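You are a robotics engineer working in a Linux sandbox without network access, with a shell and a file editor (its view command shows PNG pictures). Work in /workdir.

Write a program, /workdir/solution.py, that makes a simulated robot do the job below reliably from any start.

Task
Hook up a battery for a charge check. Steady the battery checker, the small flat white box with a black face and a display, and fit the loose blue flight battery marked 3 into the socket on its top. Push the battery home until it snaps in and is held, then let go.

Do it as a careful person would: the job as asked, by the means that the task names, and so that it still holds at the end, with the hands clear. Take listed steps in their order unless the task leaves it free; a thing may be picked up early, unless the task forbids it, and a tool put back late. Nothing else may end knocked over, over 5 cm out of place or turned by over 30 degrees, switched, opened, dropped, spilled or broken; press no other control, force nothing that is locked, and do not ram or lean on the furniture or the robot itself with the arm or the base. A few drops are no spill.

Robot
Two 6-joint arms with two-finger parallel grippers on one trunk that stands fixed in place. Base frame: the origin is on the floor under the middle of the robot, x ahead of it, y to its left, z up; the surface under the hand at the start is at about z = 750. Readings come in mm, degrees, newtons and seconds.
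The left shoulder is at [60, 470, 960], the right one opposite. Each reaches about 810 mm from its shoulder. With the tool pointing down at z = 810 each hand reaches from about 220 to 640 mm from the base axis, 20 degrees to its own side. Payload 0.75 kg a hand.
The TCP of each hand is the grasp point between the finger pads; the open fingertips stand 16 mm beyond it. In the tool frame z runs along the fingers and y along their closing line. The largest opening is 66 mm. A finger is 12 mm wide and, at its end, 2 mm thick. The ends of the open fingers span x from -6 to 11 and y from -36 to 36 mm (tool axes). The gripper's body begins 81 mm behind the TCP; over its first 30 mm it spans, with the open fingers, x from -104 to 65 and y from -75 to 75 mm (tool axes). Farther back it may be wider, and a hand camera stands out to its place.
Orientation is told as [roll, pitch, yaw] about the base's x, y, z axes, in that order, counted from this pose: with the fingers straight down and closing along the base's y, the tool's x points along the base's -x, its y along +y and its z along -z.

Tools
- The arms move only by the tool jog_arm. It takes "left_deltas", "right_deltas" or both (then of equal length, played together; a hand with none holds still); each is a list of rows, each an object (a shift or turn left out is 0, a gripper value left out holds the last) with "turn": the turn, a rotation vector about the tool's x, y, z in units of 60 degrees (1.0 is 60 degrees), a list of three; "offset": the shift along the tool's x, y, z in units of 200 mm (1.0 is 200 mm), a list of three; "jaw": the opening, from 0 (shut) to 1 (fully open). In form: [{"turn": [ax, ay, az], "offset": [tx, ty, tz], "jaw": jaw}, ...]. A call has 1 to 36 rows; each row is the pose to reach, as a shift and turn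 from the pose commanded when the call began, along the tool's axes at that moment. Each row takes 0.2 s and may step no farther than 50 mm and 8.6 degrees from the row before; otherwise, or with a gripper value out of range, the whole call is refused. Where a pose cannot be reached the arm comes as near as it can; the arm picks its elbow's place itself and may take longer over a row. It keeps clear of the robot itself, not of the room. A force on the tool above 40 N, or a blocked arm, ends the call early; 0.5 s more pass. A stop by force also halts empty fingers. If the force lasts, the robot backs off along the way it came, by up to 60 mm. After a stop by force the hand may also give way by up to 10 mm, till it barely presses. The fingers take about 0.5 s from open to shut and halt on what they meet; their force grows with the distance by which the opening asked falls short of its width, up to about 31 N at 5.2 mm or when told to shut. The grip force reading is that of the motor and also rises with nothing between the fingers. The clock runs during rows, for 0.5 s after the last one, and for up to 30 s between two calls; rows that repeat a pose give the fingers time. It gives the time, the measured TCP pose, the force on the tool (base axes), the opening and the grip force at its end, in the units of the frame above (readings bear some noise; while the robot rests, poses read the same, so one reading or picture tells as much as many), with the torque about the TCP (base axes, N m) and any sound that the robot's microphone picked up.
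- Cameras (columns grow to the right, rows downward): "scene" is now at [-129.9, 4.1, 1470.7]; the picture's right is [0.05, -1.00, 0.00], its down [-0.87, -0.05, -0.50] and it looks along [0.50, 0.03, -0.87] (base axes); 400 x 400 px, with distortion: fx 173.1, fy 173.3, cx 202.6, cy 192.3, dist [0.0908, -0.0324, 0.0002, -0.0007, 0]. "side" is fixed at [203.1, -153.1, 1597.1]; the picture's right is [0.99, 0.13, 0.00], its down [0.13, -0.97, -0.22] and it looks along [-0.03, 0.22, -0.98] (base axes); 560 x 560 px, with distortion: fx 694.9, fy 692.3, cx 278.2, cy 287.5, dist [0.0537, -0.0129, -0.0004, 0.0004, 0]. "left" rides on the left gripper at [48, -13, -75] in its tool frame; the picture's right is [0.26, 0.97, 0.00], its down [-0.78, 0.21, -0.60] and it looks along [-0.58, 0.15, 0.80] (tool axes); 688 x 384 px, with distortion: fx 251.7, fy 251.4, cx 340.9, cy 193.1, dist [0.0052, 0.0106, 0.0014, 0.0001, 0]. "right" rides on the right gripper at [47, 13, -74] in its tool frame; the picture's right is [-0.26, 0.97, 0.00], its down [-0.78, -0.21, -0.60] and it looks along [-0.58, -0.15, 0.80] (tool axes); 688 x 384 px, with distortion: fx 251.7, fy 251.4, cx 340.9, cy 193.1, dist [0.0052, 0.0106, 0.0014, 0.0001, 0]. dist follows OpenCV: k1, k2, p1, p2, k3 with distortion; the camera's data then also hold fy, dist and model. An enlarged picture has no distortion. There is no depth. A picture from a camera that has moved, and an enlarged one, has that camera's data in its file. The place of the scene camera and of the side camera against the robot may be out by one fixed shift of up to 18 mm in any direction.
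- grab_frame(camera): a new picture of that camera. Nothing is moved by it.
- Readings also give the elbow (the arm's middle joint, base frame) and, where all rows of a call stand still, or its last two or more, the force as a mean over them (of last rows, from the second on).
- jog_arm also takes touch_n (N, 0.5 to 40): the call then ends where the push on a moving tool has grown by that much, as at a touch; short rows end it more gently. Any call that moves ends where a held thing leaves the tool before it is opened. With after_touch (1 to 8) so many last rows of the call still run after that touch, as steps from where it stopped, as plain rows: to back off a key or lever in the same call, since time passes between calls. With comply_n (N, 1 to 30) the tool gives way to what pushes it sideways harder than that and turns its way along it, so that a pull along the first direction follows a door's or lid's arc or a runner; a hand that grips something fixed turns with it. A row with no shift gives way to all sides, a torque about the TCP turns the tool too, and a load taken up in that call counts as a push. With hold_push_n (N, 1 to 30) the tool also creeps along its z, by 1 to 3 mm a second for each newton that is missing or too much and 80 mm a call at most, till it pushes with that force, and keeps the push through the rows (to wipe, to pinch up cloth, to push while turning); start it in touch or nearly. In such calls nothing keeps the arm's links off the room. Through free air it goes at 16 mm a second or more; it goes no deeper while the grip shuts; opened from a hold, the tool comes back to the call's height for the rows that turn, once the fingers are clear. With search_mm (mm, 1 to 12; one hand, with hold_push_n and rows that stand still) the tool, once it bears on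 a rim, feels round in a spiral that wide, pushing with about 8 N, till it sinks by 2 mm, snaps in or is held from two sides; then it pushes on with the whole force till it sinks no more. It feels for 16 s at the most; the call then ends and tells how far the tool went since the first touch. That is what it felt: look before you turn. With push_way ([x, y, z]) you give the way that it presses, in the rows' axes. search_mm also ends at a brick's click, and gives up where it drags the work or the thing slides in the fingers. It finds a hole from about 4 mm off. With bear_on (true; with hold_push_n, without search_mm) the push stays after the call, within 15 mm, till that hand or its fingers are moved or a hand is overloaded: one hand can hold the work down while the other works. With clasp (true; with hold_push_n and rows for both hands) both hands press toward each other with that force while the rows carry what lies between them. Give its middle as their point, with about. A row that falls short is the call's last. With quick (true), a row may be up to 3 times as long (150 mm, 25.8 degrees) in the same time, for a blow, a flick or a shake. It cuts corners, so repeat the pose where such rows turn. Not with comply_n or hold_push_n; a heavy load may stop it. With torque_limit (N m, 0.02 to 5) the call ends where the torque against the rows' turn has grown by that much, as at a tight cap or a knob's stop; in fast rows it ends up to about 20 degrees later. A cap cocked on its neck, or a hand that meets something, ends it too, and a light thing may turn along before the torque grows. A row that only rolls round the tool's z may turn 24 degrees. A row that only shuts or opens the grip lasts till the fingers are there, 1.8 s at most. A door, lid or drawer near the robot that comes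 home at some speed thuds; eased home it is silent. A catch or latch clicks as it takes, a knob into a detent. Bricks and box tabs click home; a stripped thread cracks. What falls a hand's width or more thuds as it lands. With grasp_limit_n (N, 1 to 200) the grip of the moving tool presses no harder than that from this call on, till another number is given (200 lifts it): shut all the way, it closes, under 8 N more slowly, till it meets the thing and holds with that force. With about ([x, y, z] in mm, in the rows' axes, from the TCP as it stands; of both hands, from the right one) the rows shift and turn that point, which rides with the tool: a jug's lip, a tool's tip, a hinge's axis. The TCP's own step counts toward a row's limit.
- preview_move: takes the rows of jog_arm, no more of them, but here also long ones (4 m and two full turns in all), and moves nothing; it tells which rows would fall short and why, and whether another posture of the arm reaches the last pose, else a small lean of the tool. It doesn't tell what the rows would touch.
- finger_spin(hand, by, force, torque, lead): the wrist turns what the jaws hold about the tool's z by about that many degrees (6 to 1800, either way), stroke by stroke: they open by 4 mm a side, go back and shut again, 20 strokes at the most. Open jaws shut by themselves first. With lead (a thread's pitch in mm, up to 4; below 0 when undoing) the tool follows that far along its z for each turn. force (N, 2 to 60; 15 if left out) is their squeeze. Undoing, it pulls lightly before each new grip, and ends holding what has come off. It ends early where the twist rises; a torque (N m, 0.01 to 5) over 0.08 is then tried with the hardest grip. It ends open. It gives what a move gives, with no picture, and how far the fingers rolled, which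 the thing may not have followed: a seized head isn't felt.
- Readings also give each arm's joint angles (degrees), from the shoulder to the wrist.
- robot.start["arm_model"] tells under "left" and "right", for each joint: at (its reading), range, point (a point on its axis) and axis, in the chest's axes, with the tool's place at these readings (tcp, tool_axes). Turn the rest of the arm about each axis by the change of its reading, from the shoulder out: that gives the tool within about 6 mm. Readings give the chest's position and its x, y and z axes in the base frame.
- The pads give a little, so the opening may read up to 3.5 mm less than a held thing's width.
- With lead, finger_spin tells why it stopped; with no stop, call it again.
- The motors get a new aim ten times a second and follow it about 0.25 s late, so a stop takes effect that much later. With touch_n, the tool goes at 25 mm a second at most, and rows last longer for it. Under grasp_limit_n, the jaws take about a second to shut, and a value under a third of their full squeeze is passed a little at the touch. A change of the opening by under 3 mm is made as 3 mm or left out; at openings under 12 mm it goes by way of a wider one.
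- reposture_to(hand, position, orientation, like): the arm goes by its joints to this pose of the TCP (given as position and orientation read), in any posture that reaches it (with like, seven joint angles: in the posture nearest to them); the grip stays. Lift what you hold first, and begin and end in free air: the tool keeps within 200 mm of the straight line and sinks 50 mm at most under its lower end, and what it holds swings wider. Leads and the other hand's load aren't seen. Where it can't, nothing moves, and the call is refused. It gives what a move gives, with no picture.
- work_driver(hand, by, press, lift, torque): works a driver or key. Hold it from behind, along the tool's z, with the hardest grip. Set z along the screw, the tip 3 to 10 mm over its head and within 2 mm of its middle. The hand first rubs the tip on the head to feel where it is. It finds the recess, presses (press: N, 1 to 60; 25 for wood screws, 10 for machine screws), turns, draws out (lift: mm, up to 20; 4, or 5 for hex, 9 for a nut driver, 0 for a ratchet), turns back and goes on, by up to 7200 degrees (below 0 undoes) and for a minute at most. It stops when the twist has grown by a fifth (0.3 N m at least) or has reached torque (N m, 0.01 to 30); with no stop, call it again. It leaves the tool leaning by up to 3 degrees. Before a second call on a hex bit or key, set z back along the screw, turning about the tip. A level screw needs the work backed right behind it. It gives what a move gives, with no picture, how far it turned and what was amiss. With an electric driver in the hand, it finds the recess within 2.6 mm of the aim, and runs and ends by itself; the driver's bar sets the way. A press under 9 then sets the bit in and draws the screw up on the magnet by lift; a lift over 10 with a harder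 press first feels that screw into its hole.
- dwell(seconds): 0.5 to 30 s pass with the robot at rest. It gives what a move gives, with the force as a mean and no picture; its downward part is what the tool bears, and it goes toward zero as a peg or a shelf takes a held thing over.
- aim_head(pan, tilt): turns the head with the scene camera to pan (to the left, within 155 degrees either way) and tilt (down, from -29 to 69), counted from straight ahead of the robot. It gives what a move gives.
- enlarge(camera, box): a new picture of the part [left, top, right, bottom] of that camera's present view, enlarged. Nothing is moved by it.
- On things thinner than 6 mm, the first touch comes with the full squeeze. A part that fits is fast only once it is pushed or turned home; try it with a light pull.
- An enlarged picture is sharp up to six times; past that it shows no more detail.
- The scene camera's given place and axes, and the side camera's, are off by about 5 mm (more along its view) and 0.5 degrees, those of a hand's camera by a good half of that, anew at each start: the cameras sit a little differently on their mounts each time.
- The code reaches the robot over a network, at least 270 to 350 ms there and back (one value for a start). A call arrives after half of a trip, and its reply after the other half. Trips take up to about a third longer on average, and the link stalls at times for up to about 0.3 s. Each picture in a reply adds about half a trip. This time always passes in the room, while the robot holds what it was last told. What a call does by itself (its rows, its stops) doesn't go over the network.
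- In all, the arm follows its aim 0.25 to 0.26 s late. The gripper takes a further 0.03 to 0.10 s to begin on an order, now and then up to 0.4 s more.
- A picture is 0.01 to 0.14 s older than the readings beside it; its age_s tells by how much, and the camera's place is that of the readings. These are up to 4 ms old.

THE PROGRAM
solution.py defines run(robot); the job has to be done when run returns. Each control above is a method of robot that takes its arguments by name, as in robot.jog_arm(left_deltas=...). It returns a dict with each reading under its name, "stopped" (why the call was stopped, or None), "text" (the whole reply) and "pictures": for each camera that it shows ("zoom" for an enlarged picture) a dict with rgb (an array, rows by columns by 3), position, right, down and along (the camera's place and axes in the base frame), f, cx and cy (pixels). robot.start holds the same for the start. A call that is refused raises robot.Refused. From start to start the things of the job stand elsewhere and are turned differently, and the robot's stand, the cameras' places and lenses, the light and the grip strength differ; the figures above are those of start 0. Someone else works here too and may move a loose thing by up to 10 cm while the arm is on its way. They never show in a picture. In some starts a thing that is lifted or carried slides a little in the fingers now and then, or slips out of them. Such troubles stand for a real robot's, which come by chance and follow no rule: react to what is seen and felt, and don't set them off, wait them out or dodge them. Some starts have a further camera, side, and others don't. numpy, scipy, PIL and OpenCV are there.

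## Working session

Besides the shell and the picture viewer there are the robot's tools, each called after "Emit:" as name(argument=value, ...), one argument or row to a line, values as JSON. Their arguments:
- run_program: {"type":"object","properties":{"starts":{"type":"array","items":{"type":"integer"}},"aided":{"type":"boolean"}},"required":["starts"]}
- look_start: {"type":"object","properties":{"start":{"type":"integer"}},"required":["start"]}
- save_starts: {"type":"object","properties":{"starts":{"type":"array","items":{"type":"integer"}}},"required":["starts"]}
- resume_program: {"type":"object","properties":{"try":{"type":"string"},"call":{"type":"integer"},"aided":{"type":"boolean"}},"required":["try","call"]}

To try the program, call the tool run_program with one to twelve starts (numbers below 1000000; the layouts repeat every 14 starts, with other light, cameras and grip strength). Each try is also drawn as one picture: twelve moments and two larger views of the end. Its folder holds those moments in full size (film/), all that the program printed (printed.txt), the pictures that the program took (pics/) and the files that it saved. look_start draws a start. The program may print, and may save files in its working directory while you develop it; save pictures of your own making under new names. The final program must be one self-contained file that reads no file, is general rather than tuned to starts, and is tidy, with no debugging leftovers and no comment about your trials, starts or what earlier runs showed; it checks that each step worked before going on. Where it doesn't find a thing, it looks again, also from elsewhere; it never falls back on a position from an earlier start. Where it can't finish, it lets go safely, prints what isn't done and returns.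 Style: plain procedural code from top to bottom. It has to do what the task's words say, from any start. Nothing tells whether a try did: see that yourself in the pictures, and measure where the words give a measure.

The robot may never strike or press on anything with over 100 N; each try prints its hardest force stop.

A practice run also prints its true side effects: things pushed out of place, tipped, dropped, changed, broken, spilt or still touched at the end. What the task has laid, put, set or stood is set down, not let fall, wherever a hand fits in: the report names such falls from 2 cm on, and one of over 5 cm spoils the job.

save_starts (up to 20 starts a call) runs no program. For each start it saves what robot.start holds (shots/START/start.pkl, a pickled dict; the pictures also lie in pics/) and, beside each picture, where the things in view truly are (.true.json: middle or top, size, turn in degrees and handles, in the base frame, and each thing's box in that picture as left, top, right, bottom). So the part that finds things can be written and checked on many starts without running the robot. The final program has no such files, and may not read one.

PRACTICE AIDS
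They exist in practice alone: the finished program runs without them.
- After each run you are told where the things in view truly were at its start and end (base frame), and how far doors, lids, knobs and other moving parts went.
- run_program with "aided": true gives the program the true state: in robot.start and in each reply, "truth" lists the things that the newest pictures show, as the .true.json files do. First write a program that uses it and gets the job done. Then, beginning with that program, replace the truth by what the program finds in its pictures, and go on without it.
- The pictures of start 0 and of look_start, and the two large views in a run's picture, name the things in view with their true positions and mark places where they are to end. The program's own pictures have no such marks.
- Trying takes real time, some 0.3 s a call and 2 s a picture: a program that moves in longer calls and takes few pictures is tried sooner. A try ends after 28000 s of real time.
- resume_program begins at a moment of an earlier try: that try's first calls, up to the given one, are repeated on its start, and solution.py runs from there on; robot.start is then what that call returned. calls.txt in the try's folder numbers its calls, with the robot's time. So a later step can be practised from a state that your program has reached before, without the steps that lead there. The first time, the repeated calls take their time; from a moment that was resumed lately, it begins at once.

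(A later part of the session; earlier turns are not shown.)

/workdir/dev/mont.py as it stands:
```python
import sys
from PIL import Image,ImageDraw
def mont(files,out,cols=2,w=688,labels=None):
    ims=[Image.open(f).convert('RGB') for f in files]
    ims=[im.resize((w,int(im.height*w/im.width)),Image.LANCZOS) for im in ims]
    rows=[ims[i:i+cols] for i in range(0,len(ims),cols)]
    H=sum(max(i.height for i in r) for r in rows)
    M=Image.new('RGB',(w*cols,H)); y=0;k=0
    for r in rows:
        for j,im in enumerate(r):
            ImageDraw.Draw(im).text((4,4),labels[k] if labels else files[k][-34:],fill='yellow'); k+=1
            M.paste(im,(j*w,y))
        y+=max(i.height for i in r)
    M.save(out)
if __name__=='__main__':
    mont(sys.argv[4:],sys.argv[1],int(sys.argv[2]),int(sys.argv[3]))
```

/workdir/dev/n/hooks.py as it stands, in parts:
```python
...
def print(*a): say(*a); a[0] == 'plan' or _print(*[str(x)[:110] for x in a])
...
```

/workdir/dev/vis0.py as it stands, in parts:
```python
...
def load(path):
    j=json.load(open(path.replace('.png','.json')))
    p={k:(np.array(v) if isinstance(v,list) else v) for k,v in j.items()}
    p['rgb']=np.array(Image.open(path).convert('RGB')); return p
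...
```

Emit:
run_program(
  starts=[0,2,3,4],
)

```text
start 0: the program ran to its end; ended at 543 s after 317 calls; force stops 0; side effects: none; picture: runs/017_start0/film.png
truly, at the start (base frame, mm): battery checker middle [250.0, -112.0, 764.0], turned 119.0 degrees; white remote elevator stick middle [515.0, 230.0, 803.0], turned to 0.0 degrees (shut 0.0, open 22.0); white remote right steering trim button middle [496.0, 229.0, 786.0], slid to -0.0 (shut 0.0, open 1.0); white remote left steering trim button middle [495.0, 243.0, 786.0], slid to -0.0 (shut 0.0, open 1.0); white remote flight mode switch middle [490.0, 275.0, 787.0], slid to 4.0 (shut 0.0, open 8.0); white remote nose-up trim button middle [503.0, 253.0, 786.0], slid to -0.0 (shut 0.0, open 1.0); white remote aileron gimbal middle [515.0, 230.0, 786.0], turned to 0.0 degrees (shut -22.0, open 22.0); white remote power button middle [508.0, 276.0, 786.0], slid to -0.0 (shut 0.0, open 1.0); white remote throttle stick middle [502.0, 319.0, 802.0], turned to -0.0 degrees (shut 0.0, open 32.0); number 3 flight battery middle [300.0, 100.0, 754.0], turned -90.0 degrees; remote control middle [488.0, 274.0, 768.0], turned -85.0 degrees; white remote rudder gimbal middle [508.0, 319.0, 786.0], turned to 0.0 degrees (shut -22.0, open 22.0); bench scale tare button middle [474.0, -155.0, 769.0], slid to -0.0 (shut 0.0, open 2.0); bench scale middle [560.0, -100.0, 759.0], turned -90.0 degrees; starboard sport plane propeller middle [717.0, 178.0, 796.0], turned to -0.0 degrees (shut 0.0, open 360.0); balsa sheet middle [540.0, -330.0, 753.0], turned -96.0 degrees
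truly, at the end (base frame, mm): battery checker middle [287.0, -143.0, 764.0], turned 110.0 degrees; number 3 flight battery middle [279.0, -116.0, 775.0], turned 111.0 degrees; bench scale tare button middle [474.0, -155.0, 769.0], slid to -0.0 (shut 0.0, open 2.0); bench scale middle [560.0, -100.0, 759.0], turned -90.0 degrees; balsa sheet middle [540.0, -330.0, 753.0], turned -96.0 degrees; white remote right steering trim button middle [496.0, 229.0, 786.0], slid to -0.0 (shut 0.0, open 1.0); white remote aileron gimbal middle [515.0, 230.0, 786.0], turned to 0.0 degrees (shut -22.0, open 22.0); white remote elevator stick middle [515.0, 230.0, 803.0], turned to 0.0 degrees (shut 0.0, open 22.0); white remote left steering trim button middle [495.0, 243.0, 786.0], slid to -0.0 (shut 0.0, open 1.0); spare wing panel middle [695.0, -330.0, 754.0], turned -90.0 degrees; port sport plane propeller middle [711.0, 50.0, 796.0], turned to -0.0 degrees (shut 0.0, open 360.0); white remote flight mode switch middle [490.0, 275.0, 787.0], slid to 4.0 (shut 0.0, open 8.0); remote control middle [488.0, 274.0, 768.0], turned -85.0 degrees; white remote power button middle [508.0, 276.0, 786.0], slid to -0.0 (shut 0.0, open 1.0); thrust stand switch middle [759.0, -155.0, 780.0], slid to 0.0 (shut 0.0, open 10.0); balsa offcut middle [615.0, -445.0, 753.0], turned -15.0 degrees
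truly, parts that move: white remote elevator stick turns from 0 (shut) to 22 (open) degrees: 0 at the start, 0 to 0 on the way, 0 at the end; white remote right steering trim button slides from 0 (shut) to 1 (open) mm: -0 at the start, -0 to -0 on the way, -0 at the end; white remote left steering trim button slides from 0 (shut) to 1 (open) mm: -0 at the start, -0 to -0 on the way, -0 at the end; white remote flight mode switch slides from 0 (shut) to 8 (open) mm: 4 at the start, 4 to 4 on the way, 4 at the end; white remote nose-up trim button slides from 0 (shut) to 1 (open) mm: -0 at the start, -0 to -0 on the way, -0 at the end; white remote aileron gimbal turns from -22 (shut) to 22 (open) degrees: 0 at the start, 0 to 0 on the way, 0 at the end; white remote power button slides from 0 (shut) to 1 (open) mm: -0 at the start, -0 to -0 on the way, -0 at the end; white remote throttle stick turns from 0 (shut) to 32 (open) degrees: -0 at the start, -0 to -0 on the way, -0 at the end
Setback: the fingertips have missed the checker's face
Setback: the fingertips have missed the checker's face
Setback: the fingertips have missed the checker's face
Setback: the fingertips have missed the checker's face
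Setback: the fingertips have missed the checker's face
Setback: the fingertips have missed the checker's face
Setback: the fingertips have missed the checker's face
Setback: the right camera has lost sight of the socket or the battery
Setback: the right camera has lost sight of the socket or the battery
Setback: the left arm was held up (out of reach)
The hands could not be drawn clear: it found no way there; nothing moved
The battery is home and held; the display is lit.
cpu 86

start 2: the program ran to its end; ended at 371 s after 209 calls; force stops 0; side effects: none; picture: runs/017_start2/film.png
truly, at the start (base frame, mm): battery checker middle [292.0, -45.0, 764.0], turned 5.0 degrees; white remote elevator stick middle [515.0, 180.0, 803.0], turned to 0.0 degrees (shut 0.0, open 22.0); white remote right steering trim button middle [496.0, 179.0, 786.0], slid to -0.0 (shut 0.0, open 1.0); white remote left steering trim button middle [495.0, 193.0, 786.0], slid to -0.0 (shut 0.0, open 1.0); white remote flight mode switch middle [490.0, 225.0, 787.0], slid to 4.0 (shut 0.0, open 8.0); white remote nose-up trim button middle [503.0, 203.0, 786.0], slid to -0.0 (shut 0.0, open 1.0); white remote aileron gimbal middle [515.0, 180.0, 786.0], turned to 0.0 degrees (shut -22.0, open 22.0); white remote nose-down trim button middle [516.0, 206.0, 786.0], slid to -0.0 (shut 0.0, open 1.0); white remote power button middle [508.0, 226.0, 786.0], slid to -0.0 (shut 0.0, open 1.0); white remote throttle stick middle [502.0, 269.0, 802.0], turned to -0.0 degrees (shut 0.0, open 32.0); white remote right turning trim button middle [489.0, 258.0, 786.0], slid to -0.0 (shut 0.0, open 1.0); bench scale tare button middle [474.0, -205.0, 769.0], slid to -0.0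 (shut 0.0, open 2.0); white remote light button middle [499.0, 249.0, 786.0], slid to -0.0 (shut 0.0, open 1.0); remote control middle [488.0, 224.0, 768.0], turned -85.0 degrees; white remote left turning trim button middle [488.0, 271.0, 786.0], slid to -0.0 (shut 0.0, open 1.0); white remote rudder gimbal middle [508.0, 269.0, 786.0], turned to 0.0 degrees (shut -22.0, open 22.0)
truly, at the end (base frame, mm): battery checker middle [306.0, -64.0, 764.0], turned 17.0 degrees; white remote left turning trim button middle [488.0, 271.0, 786.0], slid to -0.0 (shut 0.0, open 1.0); white remote throttle stick middle [502.0, 269.0, 802.0], turned to -0.0 degrees (shut 0.0, open 32.0); white remote right turning trim button middle [489.0, 258.0, 786.0], slid to -0.0 (shut 0.0, open 1.0); white remote flight mode switch middle [490.0, 225.0, 787.0], slid to 4.0 (shut 0.0, open 8.0); white remote light button middle [499.0, 249.0, 786.0], slid to -0.0 (shut 0.0, open 1.0); white remote rudder gimbal middle [508.0, 269.0, 786.0], turned to 0.0 degrees (shut -22.0, open 22.0); remote control middle [488.0, 224.0, 768.0], turned -85.0 degrees; white remote power button middle [508.0, 226.0, 786.0], slid to -0.0 (shut 0.0, open 1.0); white remote left steering trim button middle [495.0, 193.0, 786.0], slid to -0.0 (shut 0.0, open 1.0); white remote nose-up trim button middle [503.0, 203.0, 786.0], slid to -0.0 (shut 0.0, open 1.0); white remote right steering trim button middle [496.0, 179.0, 786.0], slid to -0.0 (shut 0.0, open 1.0); white remote nose-down trim button middle [516.0, 206.0, 786.0], slid to -0.0 (shut 0.0, open 1.0); white remote elevator stick middle [515.0, 180.0, 803.0], turned to 0.0 degrees (shut 0.0, open 22.0); white remote aileron gimbal middle [515.0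, 180.0, 786.0], turned to 0.0 degrees (shut -22.0, open 22.0); number 3 flight battery middle [332.0, -58.0, 774.0], turned 15.0 degrees
truly, parts that move: white remote elevator stick turns from 0 (shut) to 22 (open) degrees: 0 at the start, 0 to 0 on the way, 0 at the end; white remote right steering trim button slides from 0 (shut) to 1 (open) mm: -0 at the start, -0 to -0 on the way, -0 at the end; white remote left steering trim button slides from 0 (shut) to 1 (open) mm: -0 at the start, -0 to -0 on the way, -0 at the end; white remote flight mode switch slides from 0 (shut) to 8 (open) mm: 4 at the start, 4 to 4 on the way, 4 at the end; white remote nose-up trim button slides from 0 (shut) to 1 (open) mm: -0 at the start, -0 to -0 on the way, -0 at the end; white remote aileron gimbal turns from -22 (shut) to 22 (open) degrees: 0 at the start, 0 to 0 on the way, 0 at the end; white remote nose-down trim button slides from 0 (shut) to 1 (open) mm: -0 at the start, -0 to -0 on the way, -0 at the end; white remote power button slides from 0 (shut) to 1 (open) mm: -0 at the start, -0 to -0 on the way, -0 at the end
Setback: the checker has been moved
Setback: the battery has not snapped in
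Setback: the battery has not snapped in
The battery is home and held; the display is lit.
cpu 60

start 3: the program ran to its end; ended at 624 s after 339 calls; force stops 0; side effects: none; picture: runs/017_start3/film.png
truly, at the start (base frame, mm): battery checker middle [284.0, -10.0, 764.0], turned 76.0 degrees; bench scale tare button middle [474.0, -155.0, 769.0], slid to -0.0 (shut 0.0, open 2.0); bench scale middle [560.0, -100.0, 759.0], turned -90.0 degrees; white remote elevator stick middle [515.0, 230.0, 803.0], turned to 0.0 degrees (shut 0.0, open 22.0); white remote right steering trim button middle [496.0, 230.0, 786.0], slid to -0.0 (shut 0.0, open 1.0); white remote flight mode switch middle [490.0, 276.0, 787.0], slid to 4.0 (shut 0.0, open 8.0); white remote aileron gimbal middle [515.0, 230.0, 786.0], turned to 0.0 degrees (shut -22.0, open 22.0); white remote throttle stick middle [502.0, 319.0, 802.0], turned to -0.0 degrees (shut 0.0, open 32.0); white remote power button middle [508.0, 276.0, 786.0], slid to -0.0 (shut 0.0, open 1.0); number 3 flight battery middle [300.0, 100.0, 754.0], turned -90.0 degrees; remote control middle [488.0, 274.0, 768.0], turned -85.0 degrees; white remote rudder gimbal middle [508.0, 320.0, 786.0], turned to 0.0 degrees (shut -22.0, open 22.0); balsa sheet middle [540.0, -330.0, 753.0], turned -96.0 degrees; balsa offcut middle [689.0, -44.0, 753.0], turned -98.0 degrees; port sport plane propeller middle [711.0, 50.0, 796.0], turned to -0.0 degrees (shut 0.0, open 360.0); spare wing panel middle [695.0, -330.0, 754.0], turned -90.0 degrees
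truly, at the end (base frame, mm): battery checker middle [281.0, 2.0, 764.0], turned 83.0 degrees; white remote flight mode switch middle [490.0, 276.0, 787.0], slid to 4.0 (shut 0.0, open 8.0); white remote throttle stick middle [502.0, 319.0, 802.0], turned to -0.0 degrees (shut 0.0, open 32.0); white remote right steering trim button middle [496.0, 230.0, 786.0], slid to -0.0 (shut 0.0, open 1.0); remote control middle [488.0, 274.0, 768.0], turned -85.0 degrees; white remote power button middle [508.0, 276.0, 786.0], slid to -0.0 (shut 0.0, open 1.0); white remote elevator stick middle [515.0, 230.0, 803.0], turned to 0.0 degrees (shut 0.0, open 22.0); white remote rudder gimbal middle [508.0, 320.0, 786.0], turned to 0.0 degrees (shut -22.0, open 22.0); white remote aileron gimbal middle [515.0, 230.0, 786.0], turned to 0.0 degrees (shut -22.0, open 22.0); bench scale tare button middle [474.0, -155.0, 769.0], slid to -0.0 (shut 0.0, open 2.0); balsa sheet middle [540.0, -330.0, 753.0], turned -96.0 degrees; number 3 flight battery middle [287.0, 30.0, 774.0], turned 82.0 degrees; bench scale middle [560.0, -100.0, 759.0], turned -90.0 degrees; plywood doubler middle [475.0, -530.0, 751.0], turned -79.0 degrees; spare wing panel middle [695.0, -330.0, 754.0], turned -90.0 degrees; sanding block middle [620.0, -500.0, 765.0], turned -10.0 degrees
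truly, parts that move: bench scale tare button slides from 0 (shut) to 2 (open) mm: -0 at the start, -0 to -0 on the way, -0 at the end; white remote elevator stick turns from 0 (shut) to 22 (open) degrees: 0 at the start, 0 to 0 on the way, 0 at the end; white remote right steering trim button slides from 0 (shut) to 1 (open) mm: -0 at the start, -0 to -0 on the way, -0 at the end; white remote flight mode switch slides from 0 (shut) to 8 (open) mm: 4 at the start, 4 to 4 on the way, 4 at the end; white remote aileron gimbal turns from -22 (shut) to 22 (open) degrees: 0 at the start, 0 to 0 on the way, 0 at the end; white remote throttle stick turns from 0 (shut) to 32 (open) degrees: -0 at the start, -0 to -0 on the way, -0 at the end; white remote power button slides from 0 (shut) to 1 (open) mm: -0 at the start, -0 to -0 on the way, -0 at the end; white remote rudder gimbal turns from -22 (shut) to 22 (open) degrees: 0 at the start, 0 to 0 on the way, 0 at the end
Setback: the battery does not line up with the socket
Setback: the battery has not snapped in
Setback: the battery has not snapped in
Setback: the battery has not snapped in
Setback: the battery has not snapped in
Setback: the battery has not snapped in
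The battery is home and held; the display is lit.
cpu 92

start 4: the program ran to its end; ended at 195 s after 116 calls; force stops 0; side effects: none; picture: runs/017_start4/film.png
truly, at the start (base frame, mm): battery checker middle [276.0, -23.0, 764.0], turned 129.0 degrees; bench scale tare button middle [474.0, -105.0, 769.0], slid to -0.0 (shut 0.0, open 2.0); white remote throttle stick middle [502.0, 369.0, 802.0], turned to -0.0 degrees (shut 0.0, open 32.0); white remote elevator stick middle [515.0, 280.0, 803.0], turned to 0.0 degrees (shut 0.0, open 22.0); white remote flight mode switch middle [490.0, 325.0, 787.0], slid to 4.0 (shut 0.0, open 8.0); white remote power button middle [508.0, 326.0, 786.0], slid to -0.0 (shut 0.0, open 1.0); number 3 flight battery middle [300.0, 150.0, 754.0], turned -90.0 degrees; white remote aileron gimbal middle [515.0, 280.0, 786.0], turned to 0.0 degrees (shut -22.0, open 22.0); remote control middle [488.0, 324.0, 768.0], turned -85.0 degrees; bench scale middle [560.0, -50.0, 759.0], turned -90.0 degrees; balsa sheet middle [540.0, -280.0, 753.0], turned -96.0 degrees; starboard sport plane propeller middle [717.0, 228.0, 796.0], turned to -0.0 degrees (shut 0.0, open 360.0); port propeller middle [613.0, 616.0, 795.0], turned to 0.0 degrees (shut 0.0, open 360.0)
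truly, at the end (base frame, mm): battery checker middle [277.0, -22.0, 764.0], turned 131.0 degrees; white remote flight mode switch middle [490.0, 325.0, 787.0], slid to 4.0 (shut 0.0, open 8.0); white remote elevator stick middle [515.0, 280.0, 803.0], turned to 0.0 degrees (shut 0.0, open 22.0); white remote throttle stick middle [502.0, 369.0, 802.0], turned to -0.0 degrees (shut 0.0, open 32.0); remote control middle [488.0, 324.0, 768.0], turned -85.0 degrees; white remote power button middle [508.0, 326.0, 786.0], slid to -0.0 (shut 0.0, open 1.0); white remote aileron gimbal middle [515.0, 280.0, 786.0], turned to 0.0 degrees (shut -22.0, open 22.0); balsa sheet middle [540.0, -280.0, 753.0], turned -96.0 degrees; bench scale tare button middle [474.0, -105.0, 769.0], slid to -0.0 (shut 0.0, open 2.0); plywood doubler middle [475.0, -480.0, 751.0], turned -79.0 degrees; number 3 flight battery middle [259.0, 2.0, 774.0], turned 136.0 degrees; balsa offcut middle [615.0, -395.0, 753.0], turned -15.0 degrees; bench scale middle [560.0, -50.0, 759.0], turned -90.0 degrees; foam offcut middle [474.0, -584.0, 753.0], turned -70.0 degrees; sanding block middle [620.0, -450.0, 765.0], turned -10.0 degrees; spare wing panel middle [695.0, -280.0, 754.0], turned -90.0 degrees
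truly, parts that move: bench scale tare button slides from 0 (shut) to 2 (open) mm: -0 at the start, -0 to -0 on the way, -0 at the end; white remote throttle stick turns from 0 (shut) to 32 (open) degrees: -0 at the start, -0 to -0 on the way, -0 at the end; white remote elevator stick turns from 0 (shut) to 22 (open) degrees: 0 at the start, 0 to 0 on the way, 0 at the end; white remote flight mode switch slides from 0 (shut) to 8 (open) mm: 4 at the start, 4 to 4 on the way, 4 at the end; white remote power button slides from 0 (shut) to 1 (open) mm: -0 at the start, -0 to -0 on the way, -0 at the end; white remote aileron gimbal turns from -22 (shut) to 22 (open) degrees: 0 at the start, 0 to 0 on the way, 0 at the end; starboard sport plane propeller turns from 0 (shut) to 360 (open) degrees: -0 at the start, -0 to -0 on the way, -0 at the end; port propeller turns from 0 (shut) to 360 (open) degrees: 0 at the start, 0 to 0 on the way, 0 at the end
Setback: the battery has not snapped in
The battery is home and held; the display is lit.
cpu 23
```

```bash
cd /workdir; cat > dev/tr.sh <<'EOF'
#!/bin/bash
# usage: tr.sh run from to
sed -n "${2:-1},${3:-999}p" /workdir/runs/$1/trace.txt | grep -v " scene " | sed -E 's/ +/ /g; s/\[ /[/g; s/ t[0-9]+ / /; s/left/L/; s/right/R/' | cut -c1-190
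EOF
chmod +x dev/tr.sh; dev/tr.sh 017_start4
```

```text
-- carry_on c0
plan L (-90, 0) 31 23 True [-46.3 29.7 31.7] [146.4 -33.4 5.4]
-- grasp c6 L (-90, 0)
5 c9 L B0.74 [303.4 143.9 746.3] [0.3 0.1 -98.5] tip [-6.4 1.8 72.5]
6 c11 L B0.81 [301.8 143.1 749.2] [2. 0.1 -98.4] tip [-1.2 -1.3 21. ]
7 c14 L B0.78 [302.3 142.4 749.6] [1.9 0.3 -98.4] tip [-0.8 -2.9 26.2]
8 c17 L B0.82 [301.7 142.5 749.6] [2.2 0.8 -98.5] tip [0.5 -1.3 14.5]
9 c20 L B0.93 [300.6 141.8 749.6] [2.1 0.7 -98.5] tip [-1.7 -3.7 0.5]
10 c23 L B0.93 [300.9 141.9 749.6] [2.2 0.9 -98.5] tip [0.4 -3.5 0.7]
-- raise_to_carry c24
11 c27 L B0.93 [324. 280.2 800.6] [2.7 -0.3 -80.5] tip [-1.1 -3.1 0.6]
-- steady c27 R
12 c29 R C0.94 [277.3 -16.8 756.5] [-0.6 -2. 129.5] tip [-39.2 15.6 81.9]
13 c32 R C0.93 [280.6 -16.5 757.4] [-1.2 -2. 129.1] tip [-30.9 23.8 46.7]
14 c34 R C0.92 [281.6 -16.8 757.5] [-1.4 -1.8 128.9] tip [-33.6 23.1 28.9]
15 c36 R C0.94 [282.4 -17.3 757.8] [-1.5 -1.9 128.9] tip [-30.8 17.1 24.2]
-- bring_over c36
16 c39 L C0.67 B0.91 C [270.1 -27.1 747.6] 121.2 rel [17.4 -33.5 28. ] [2. -0.8 7.5] tip [17.3 -36.7 29. ] F [16.4 -2.5 2.7]
-- lay c39
17 c42 L C0.96 B0.90 C [273.4 -29.4 748.5] 121.1 rel [2.9 -5.7 13.6] [0.6 -0.9 0.1] tip [2.4 -8.4 14.5] F [18.1 -3.9 1.9]
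18 c45 L C0.97 B0.91 C [273.1 -29.5 748.7] 121.1 rel [0.7 -4.1 3.9] [-0.2 -0.3 -0.3] tip [0.2 -6.7 5.2] F [-8.3 0.4 -4.3]
19 c48 L C0.97 B0.92 C [273.3 -29.8 748.8] 121.2 rel [0.5 -2. 4.1] [-0.3 -0.1 -0.3] tip [-0. -4.7 5.2] F [-8.7 1. -4.7]
20 c51 L C0.97 B0.91 C [273. -29.6 748.8] 121.2 rel [0.2 -2.3 1.9] [0.1 0.1 0.1] tip [-0.2 -4.8 3.1] F [14.5 -1.2 2.5]
-- push_home c51
21 c52 L C0.97 B0.90 C [273.1 -29.5 748.8] 121.2 rel [0.1 -2.3 1.9] [0.1 0. 0.1] tip [-0.2 -4.7 3.1] F [14.5 -1.2 2.5]
22 c54 L C0.97 B0.89 C [273.4 -29.2 748.9] 121.2 rel [-0.3 -2.2 1.1] [0.4 0.1 0.1] tip [-0.8 -4.6 2.3] F [10.1 -0.8 6.2]
23 c56 L C0.95 B0.86 C [273.5 -29.6 748.6] 121.2 rel [-0.8 -1.9 1. ] [0.7 0.2 0.1] tip [-1.2 -4.7 2.5] F [15.6 -1.5 11.7]
 ! 57 ['heard: snap']
24 c58 L C0.97 B0.88 C [274. -30.8 748.7] 121.1 rel [0.2 -1.9 0. ] [0.4 0.3 0.1] tip [-0.6 -4.6 1.4] F [11.1 -0.8 15.4] LIT
 ! 60 ['heard: pop']
25 c62 L C0.94 B0.94 C [274.2 -30.9 748.6] 121.3 rel [3.3 -2.2 0. ] [4.2 -0.7 11.7] tip [8.5 -8.2 12.2] F [-2.2 0.7 5.2]
Setback: the battery has not snapped in
-- draw_back c62
-- carry_on c68
plan L (-90, 0) 31 23 True [-46.3 29.7 31.7] [146.4 -33.4 5.4]
-- steady c72 R
30 c74 R C0.85 [278.3 -17.6 756.1] [-0.5 -2.1 130. ] tip [-34.6 16.7 80.3]
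31 c77 R C0.91 [281.8 -16.6 757.1] [-1.2 -2.1 129.5] tip [-33.5 26.9 41.9]
32 c80 R C0.92 [283. -16.9 757.4] [-1.5 -1.9 129.3] tip [-32.4 23.4 26.8]
33 c82 R C0.96 [284. -17.4 757.8] [-1.5 -1.9 129.3] tip [-29.3 15.5 24.4]
-- grasp c82 L (-90, 0)
34 c84 L B0.93 [261.2 -3.3 767.9] [0.3 1.8 133.4] tip [8.4 -0.9 56.7]
35 c87 L B0.93 [259.3 -1.9 767. ] [-0.6 1.4 133.3] tip [-1.3 -4.1 21.7]
36 c90 L B0.92 [259.5 -1.9 767.3] [-0.6 1.9 133.3] tip [1.1 -3.4 21.9]
37 c93 L B0.93 [258.9 -2.1 767.3] [-0.2 2.2 133.2] tip [1.1 -1.4 12.2]
38 c96 L B0.92 [258.1 -2. 767.2] [-0.1 2. 133.3] tip [0.5 -3.8 0.8]
-- lay c97
39 c100 L C0.85 B0.90 C [273.1 -28.7 748. ] 123.6 rel [1.3 -2.6 1.4] [1.8 -2.7 6. ] tip [0.9 -6.8 2.1] F [20. -4. 4.8]
40 c103 L C0.97 B0.90 C [273.4 -29.2 748.5] 123.6 rel [-0.2 -2.3 0.9] [1.2 0.1 -0.1] tip [-0.7 -6.9 1.7] F [-14.3 3.5 1.2]
-- push_home c103
41 c104 L C0.98 B0.90 C [273.4 -29.1 748.4] 123.6 rel [-0.1 -2.3 0.9] [1.2 0. -0.1] tip [-0.8 -6.8 1.8] F [-14.3 3.5 1.2]
 ! 105 ['heard: snap']
42 c106 L C0.98 B0.90 C [273.5 -28.9 748.3] 123.6 rel [0.3 -2.4 -0.2] [1.3 0.2 -0.2] tip [-0.5 -6.4 0.6] F [-11.9 1.5 3.3] LIT
43 c110 L C0.97 B0.93 C [273.8 -29.1 748.5] 123.8 rel [2.2 -2. -0.1] [2.9 0. 5. ] tip [6.8 -8.5 15.7] F [-2.5 -0.5 4.4] LIT
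-- draw_back c110
The battery is home and held; the display is lit.
cpu 23
```

```bash
cd /workdir; dev/tr.sh 017_start0 | grep -v "^-- \(carry\|draw\|raise\)" | head -75
```

```text
plan L (-90, 0) 29 23 True [-49.5 22.8 30. ] [138.5 -38.3 40. ]
-- grasp c5 L (-90, 0)
4 c8 L B0.72 [301.1 93.7 748.1] [0.5 0.9 -89.1] tip [-15.2 6.6 70.5]
5 c10 L B0.88 [301.3 94.7 749.7] [1.1 0.3 -88.9] tip [-0.5 -3.1 23.3]
6 c12 L B0.94 [301.2 94.7 749.6] [1.2 0. -89. ] tip [0.9 -2.1 14.5]
7 c15 L B0.95 [301. 94.8 749.2] [0.9 -0.7 -89. ] tip [-0.5 -1.5 1.3]
8 c20 L B0.91 [320.7 279.7 803.8] [1.2 -2. -67.6] tip [-1.6 -1.2 1.4]
-- steady c20 R
9 c22 R C0.71 [253.4 -117.4 736.2] [-0.1 1.5 117. ] tip [-25.5 9.8 100. ]
10 c24 R C0.91 [251.2 -118.8 734.5] [0.4 2. 117.3] tip [-34.8 19.6 48.9]
11 c27 R C0.93 [250.8 -118.2 733.9] [0.3 1.9 117.5] tip [-33. 18.4 34.5]
12 c29 R C0.93 [250.9 -117.7 734.2] [0.4 1.9 117.5] tip [-33. 18.4 34.3]
Setback: the fingertips have missed the checker's face
15 c39 L B0.93 [318.4 281.2 793.3] [0.8 -2.1 -67.2] tip [-2.2 -1.6 0.7]
plan L (-90, 0) 29 23 True [-49.5 22.8 30. ] [138.5 -38.3 40. ]
16 c40 L B0.93 [318.4 281.2 793.4] [0.8 -2.2 -67.2] tip [-2.2 -1.6 0.6]
-- steady c40 R
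17 c42 R C0.82 [252.5 -116.5 734.5] [0.1 1.4 117.3] tip [-36.4 22.2 76.6]
18 c45 R C0.91 [251.1 -117.8 734.3] [0.3 2. 117.5] tip [-36.4 26.7 39.7]
19 c48 R C0.92 [251.1 -117.1 734. ] [0.3 1.9 117.7] tip [-33. 20.1 34.5]
20 c50 R C0.91 [250.8 -116.6 733.8] [0.3 1.8 117.7] tip [-33.3 20.1 34.8]
Setback: the fingertips have missed the checker's face
23 c58 L B0.94 [318. 281.7 793.4] [0.9 -2. -67.1] tip [-0.8 -0.7 1.9]
plan L (-90, 0) 29 23 True [-49.5 22.8 30. ] [138.5 -38.3 40. ]
24 c59 L B0.94 [318. 281.7 793.4] [0.9 -1.8 -67.1] tip [-0.8 -0.7 1.9]
-- steady c59 R
25 c61 R C0.81 [252.2 -116.2 734.4] [0.1 1.3 117.3] tip [-34.9 22.2 77.3]
26 c64 R C0.90 [251.2 -117.4 734.1] [0.4 2. 117.6] tip [-34.7 23. 43.7]
27 c67 R C0.92 [251.1 -116.7 733.9] [0.3 1.9 117.7] tip [-34.1 19.2 34.6]
28 c69 R C0.93 [251.1 -116.4 733.8] [0.4 1.9 117.7] tip [-33.9 19.1 34.7]
Setback: the fingertips have missed the checker's face
31 c77 L B0.94 [316.1 283. 790.9] [0.6 -1.3 -67. ] tip [-1.4 -1. 1.7]
plan L (-90, 0) 29 23 True [-49.5 22.8 30. ] [138.5 -38.3 40. ]
32 c78 L B0.94 [316. 283.1 790.8] [0.6 -1.2 -67.1] tip [-1.3 -1.1 1.8]
-- steady c78 R
33 c80 R C0.82 [252.9 -115.4 735.2] [-0. 1.6 117.4] tip [-35.6 21.2 76.8]
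34 c83 R C0.88 [251.5 -116.9 734.7] [0.3 2. 117.7] tip [-33.6 24.9 43.8]
35 c86 R C0.93 [251.2 -116.5 734.1] [0.3 1.9 117.8] tip [-33.7 18.8 34.4]
36 c88 R C0.92 [251.2 -116.6 734. ] [0.3 1.8 117.7] tip [-33.8 18.8 34.5]
Setback: the fingertips have missed the checker's face
39 c98 L B0.93 [315.7 282.9 797.2] [0.5 -1.3 -67.2] tip [-2.2 -1.2 0.7]
plan L (-90, 0) 29 23 True [-49.5 22.8 30. ] [138.5 -38.3 40. ]
40 c99 L B0.93 [315.8 282.9 797.2] [0.4 -1.5 -67.1] tip [-2.3 -1.3 0.7]
-- steady c99 R
41 c101 R C0.81 [252.6 -115.6 734.1] [0. 1.1 117.3] tip [-35.6 23.3 77.9]
42 c104 R C0.89 [251.3 -116.9 734.3] [0.3 1.9 117.7] tip [-35.6 21.5 44.7]
43 c107 R C0.92 [251.4 -116.4 733.8] [0.3 1.9 117.8] tip [-33.8 19.5 34.8]
44 c109 R C0.93 [251.5 -116. 733.7] [0.3 1.9 117.9] tip [-33.8 19.4 34.8]
Setback: the fingertips have missed the checker's face
47 c118 L B0.94 [314.5 283.8 790.5] [0.4 -1.1 -67.2] tip [-1.1 -0.7 1.8]
plan L (-90, 0) 29 23 True [-49.5 22.8 30. ] [138.5 -38.3 40. ]
48 c119 L B0.94 [314.5 283.9 790.5] [0.4 -0.9 -67.2] tip [-1. -0.7 1.8]
-- steady c119 R
49 c121 R C0.79 [252.8 -114.7 734.2] [0.1 1.2 117.6] tip [-35.7 23.3 77.6]
50 c124 R C0.91 [251.8 -116.3 734.4] [0.4 2. 117.8] tip [-34.3 21.1 45.5]
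51 c127 R C0.93 [251.7 -115.6 734. ] [0.4 1.9 117.9] tip [-33.7 19.2 34.6]
52 c129 R C0.92 [251.8 -115.3 733.9] [0.4 1.9 118. ] tip [-33.6 19.2 34.6]
Setback: the fingertips have missed the checker's face
55 c139 L B0.93 [313.5 283.3 796.4] [-0.1 -0.6 -67.1] tip [-2.3 -1.4 1. ]
plan L (-90, 0) 21 22 True [-48.5 22.6 31.7] [146.4 -33.4 35.4]
56 c140 L B0.93 [313.7 283.3 796.6] [-0. -0.9 -67.1] tip [-2.4 -1.5 0.8]
-- steady c140 R
57 c142 R C0.79 [255.3 -114.6 736.1] [-0.5 1.2 117.6] tip [-35.3 22.3 75.2]
58 c145 R C0.89 [254. -116.7 735.9] [-0.1 2.1 117.7] tip [-33.9 23. 43.5]
59 c148 R C0.92 [253.6 -116.4 735.2] [0. 2. 117.9] tip [-32.6 17.9 34.1]
60 c150 R C0.97 [253.6 -116.2 735.3] [0. 2. 117.9] tip [-32.5 17.4 34.1]
Setback: the fingertips have missed the checker's face
66 c162 L B0.94 [312.6 284.2 791.3] [0. -0.6 -67.1] tip [-0.9 -0.6 2.3]
plan R (-90, -12) 9 32 False [12.2 -34.2 30.2] [180. -54. 135.]
-- set_down c162
plan R (-90, -12) 9 32 True [12.2 -34.2 30.2] [180. -54. 135.]
-- grasp c179 R (-90, -12)
75 c182 R B0.93 [288.4 -14.7 744.5] [1.4 2.4 -2. ] tip [10.3 -11.1 48. ]
76 c185 R B0.89 [288.5 -15.5 745.1] [2.4 0.9 -2.3] tip [-2.9 -5.4 15.3]
77 c187 R B0.95 [288.7 -14.6 745.2] [2.4 0.8 -2.3] tip [-0.2 -3.2 25.9]
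```

View /workdir/runs/017_start0/film.png

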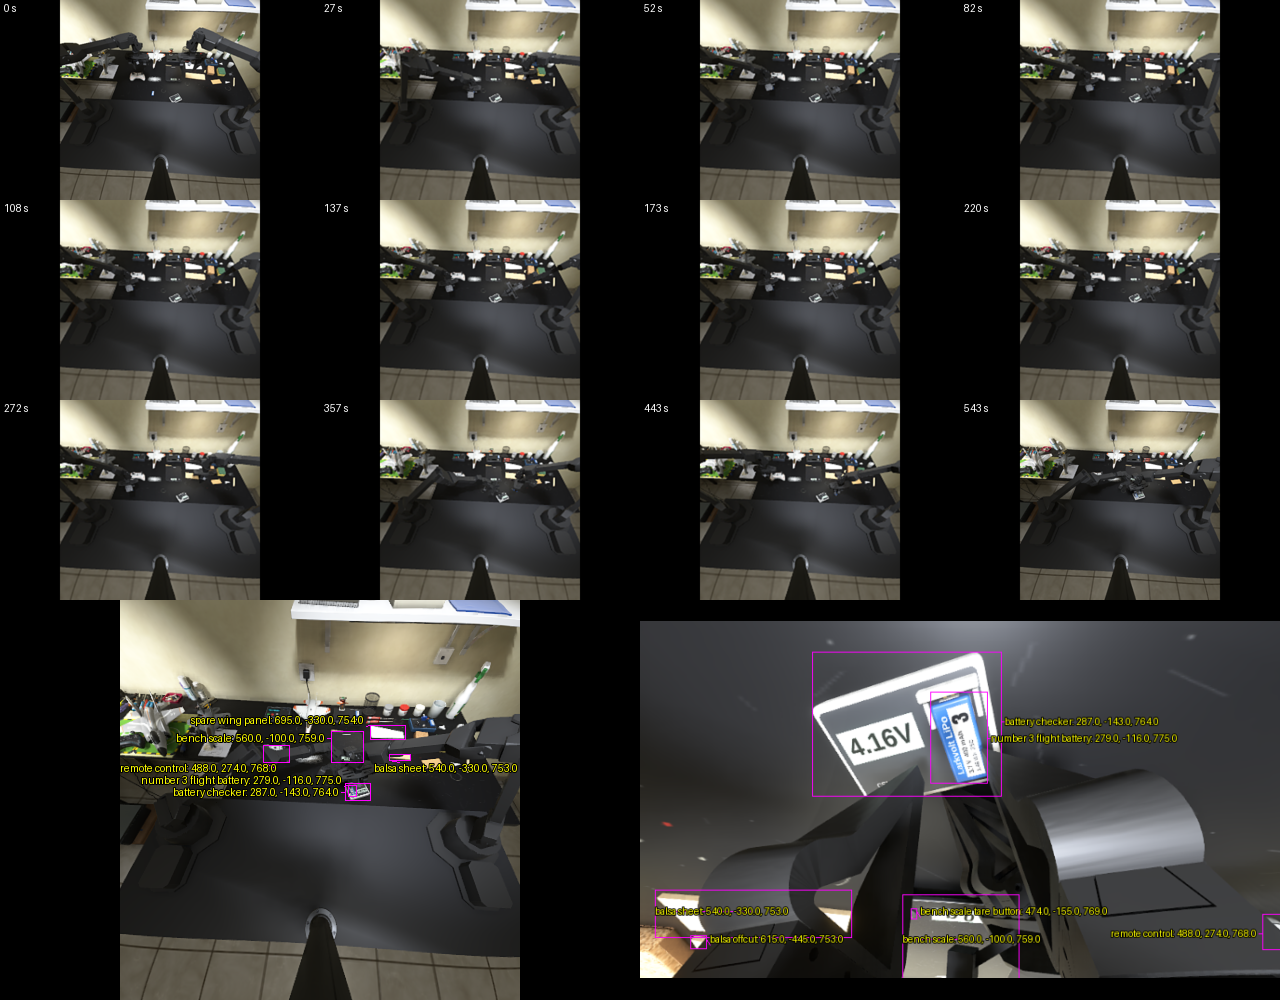

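```bash
cd /workdir; cat > dev/lg.py <<'EOF'
import pickle,sys,numpy as np
L=pickle.load(open(f'/workdir/runs/{sys.argv[1]}/log.pkl','rb')); h=sys.argv[4]
for i in range(int(sys.argv[2]),int(sys.argv[3])+1):
    n,kw,r=L[i]
    if h+'_force' in r: print(i,n,[k for k in kw if k!=h+'_deltas'],r['time'],r[h+'_position'],r[h+'_orientation'],'F',r[h+'_force'],'M',r[h+'_moment'],'w',r[h+'_width'],np.round(r[h+'_joint angles'],1).tolist(),r.get('heard',''))
EOF
python3 dev/lg.py 017_start0 20 32 right; python3 dev/mont.py dev/a.png 2 688 runs/017_start0/note010.jpg runs/017_start0/note012.jpg; ls runs/017_start0/pics | head -40 | tr '\n' ' '
```

```text
21 jog_arm [] 40.7 [261.7, -156.3, 843.0] [43.0, 37.9, -19.6] F [3.7, 1.9, 5.9] M [0.26, 0.21, 0.29] w 0.0 [32.8, 18.3, 0.0, 134.8, 88.2, 50.6, -7.7] 
23 jog_arm [] 44.4 [255.4, -171.1, 791.5] [40.2, 36.9, -23.9] F [4.1, 2.4, 4.8] M [0.26, 0.16, 0.17] w 0.0 [32.4, 26.5, 0.0, 137.7, 98.1, 48.4, -20.9] 
25 jog_arm [] 46.5 [255.4, -170.1, 776.6] [40.8, 37.1, -23.5] F [-7.3, -5.5, 16.2] M [-0.27, -0.13, -0.02] w 0.0 [32.3, 30.2, 0.0, 137.0, 100.9, 49.4, -25.0] 
26 jog_arm [] 48.0 [255.7, -168.9, 776.3] [40.4, 37.4, -23.5] F [-5.3, -6.1, 16.9] M [0.7, 0.19, -0.07] w 0.0 [32.5, 30.2, 0.0, 136.5, 100.1, 49.3, -23.9] 
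28 jog_arm ['hold_push_n', 'push_way', 'bear_on'] 51.9 [255.7, -168.4, 776.3] [40.6, 37.2, -23.3] F [-1.1, -4.2, 18.6] M [0.23, 0.14, 0.09] w 0.0 [32.5, 30.2, 0.0, 136.5, 100.1, 49.3, -24.1] 
30 jog_arm ['left_deltas'] 53.6 [255.6, -168.1, 776.4] [40.5, 37.3, -23.4] F [-0.9, -3.6, 15.3] M [0.3, 0.07, 0.1] w 0.0 [32.6, 30.2, 0.0, 136.5, 100.1, 49.3, -23.9] 
31 reposture_to ['hand', 'position', 'orientation', 'like'] 54.7 [255.6, -168.0, 776.4] [40.5, 37.3, -23.4] F [-0.2, -2.7, 15.4] M [0.25, 0.08, 0.11] w 0.0 [32.6, 30.2, 0.0, 136.5, 100.1, 49.3, -23.9] 
32 jog_arm ['left_deltas'] 56.3 [255.6, -167.9, 776.4] [40.5, 37.3, -23.4] F [-0.1, -2.4, 14.5] M [0.21, 0.08, 0.08] w 0.0 [32.6, 30.3, 0.0, 136.4, 100.1, 49.3, -23.9] 
000_left.json 000_left.png 000_right.json 000_right.png 000_scene.json 000_scene.png 000_side.json 000_side.png 001_zoom.json 001_zoom.png 002_zoom.json 002_zoom.png 003_zoom.json 003_zoom.png 004_zoom.json 004_zoom.png 010_zoom.json 010_zoom.png 013_zoom.json 013_zoom.png 015_zoom.json 015_zoom.png 019_zoom.json 019_zoom.png 025_zoom.json 025_zoom.png 028_zoom.json 028_zoom.png 030_zoom.json 030_zoom.png 034_zoom.json 034_zoom.png 037_zoom.json 037_zoom.png 047_zoom.json 047_zoom.png 048_zoom.json 048_zoom.png 049_zoom.json 049_zoom.png 
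```

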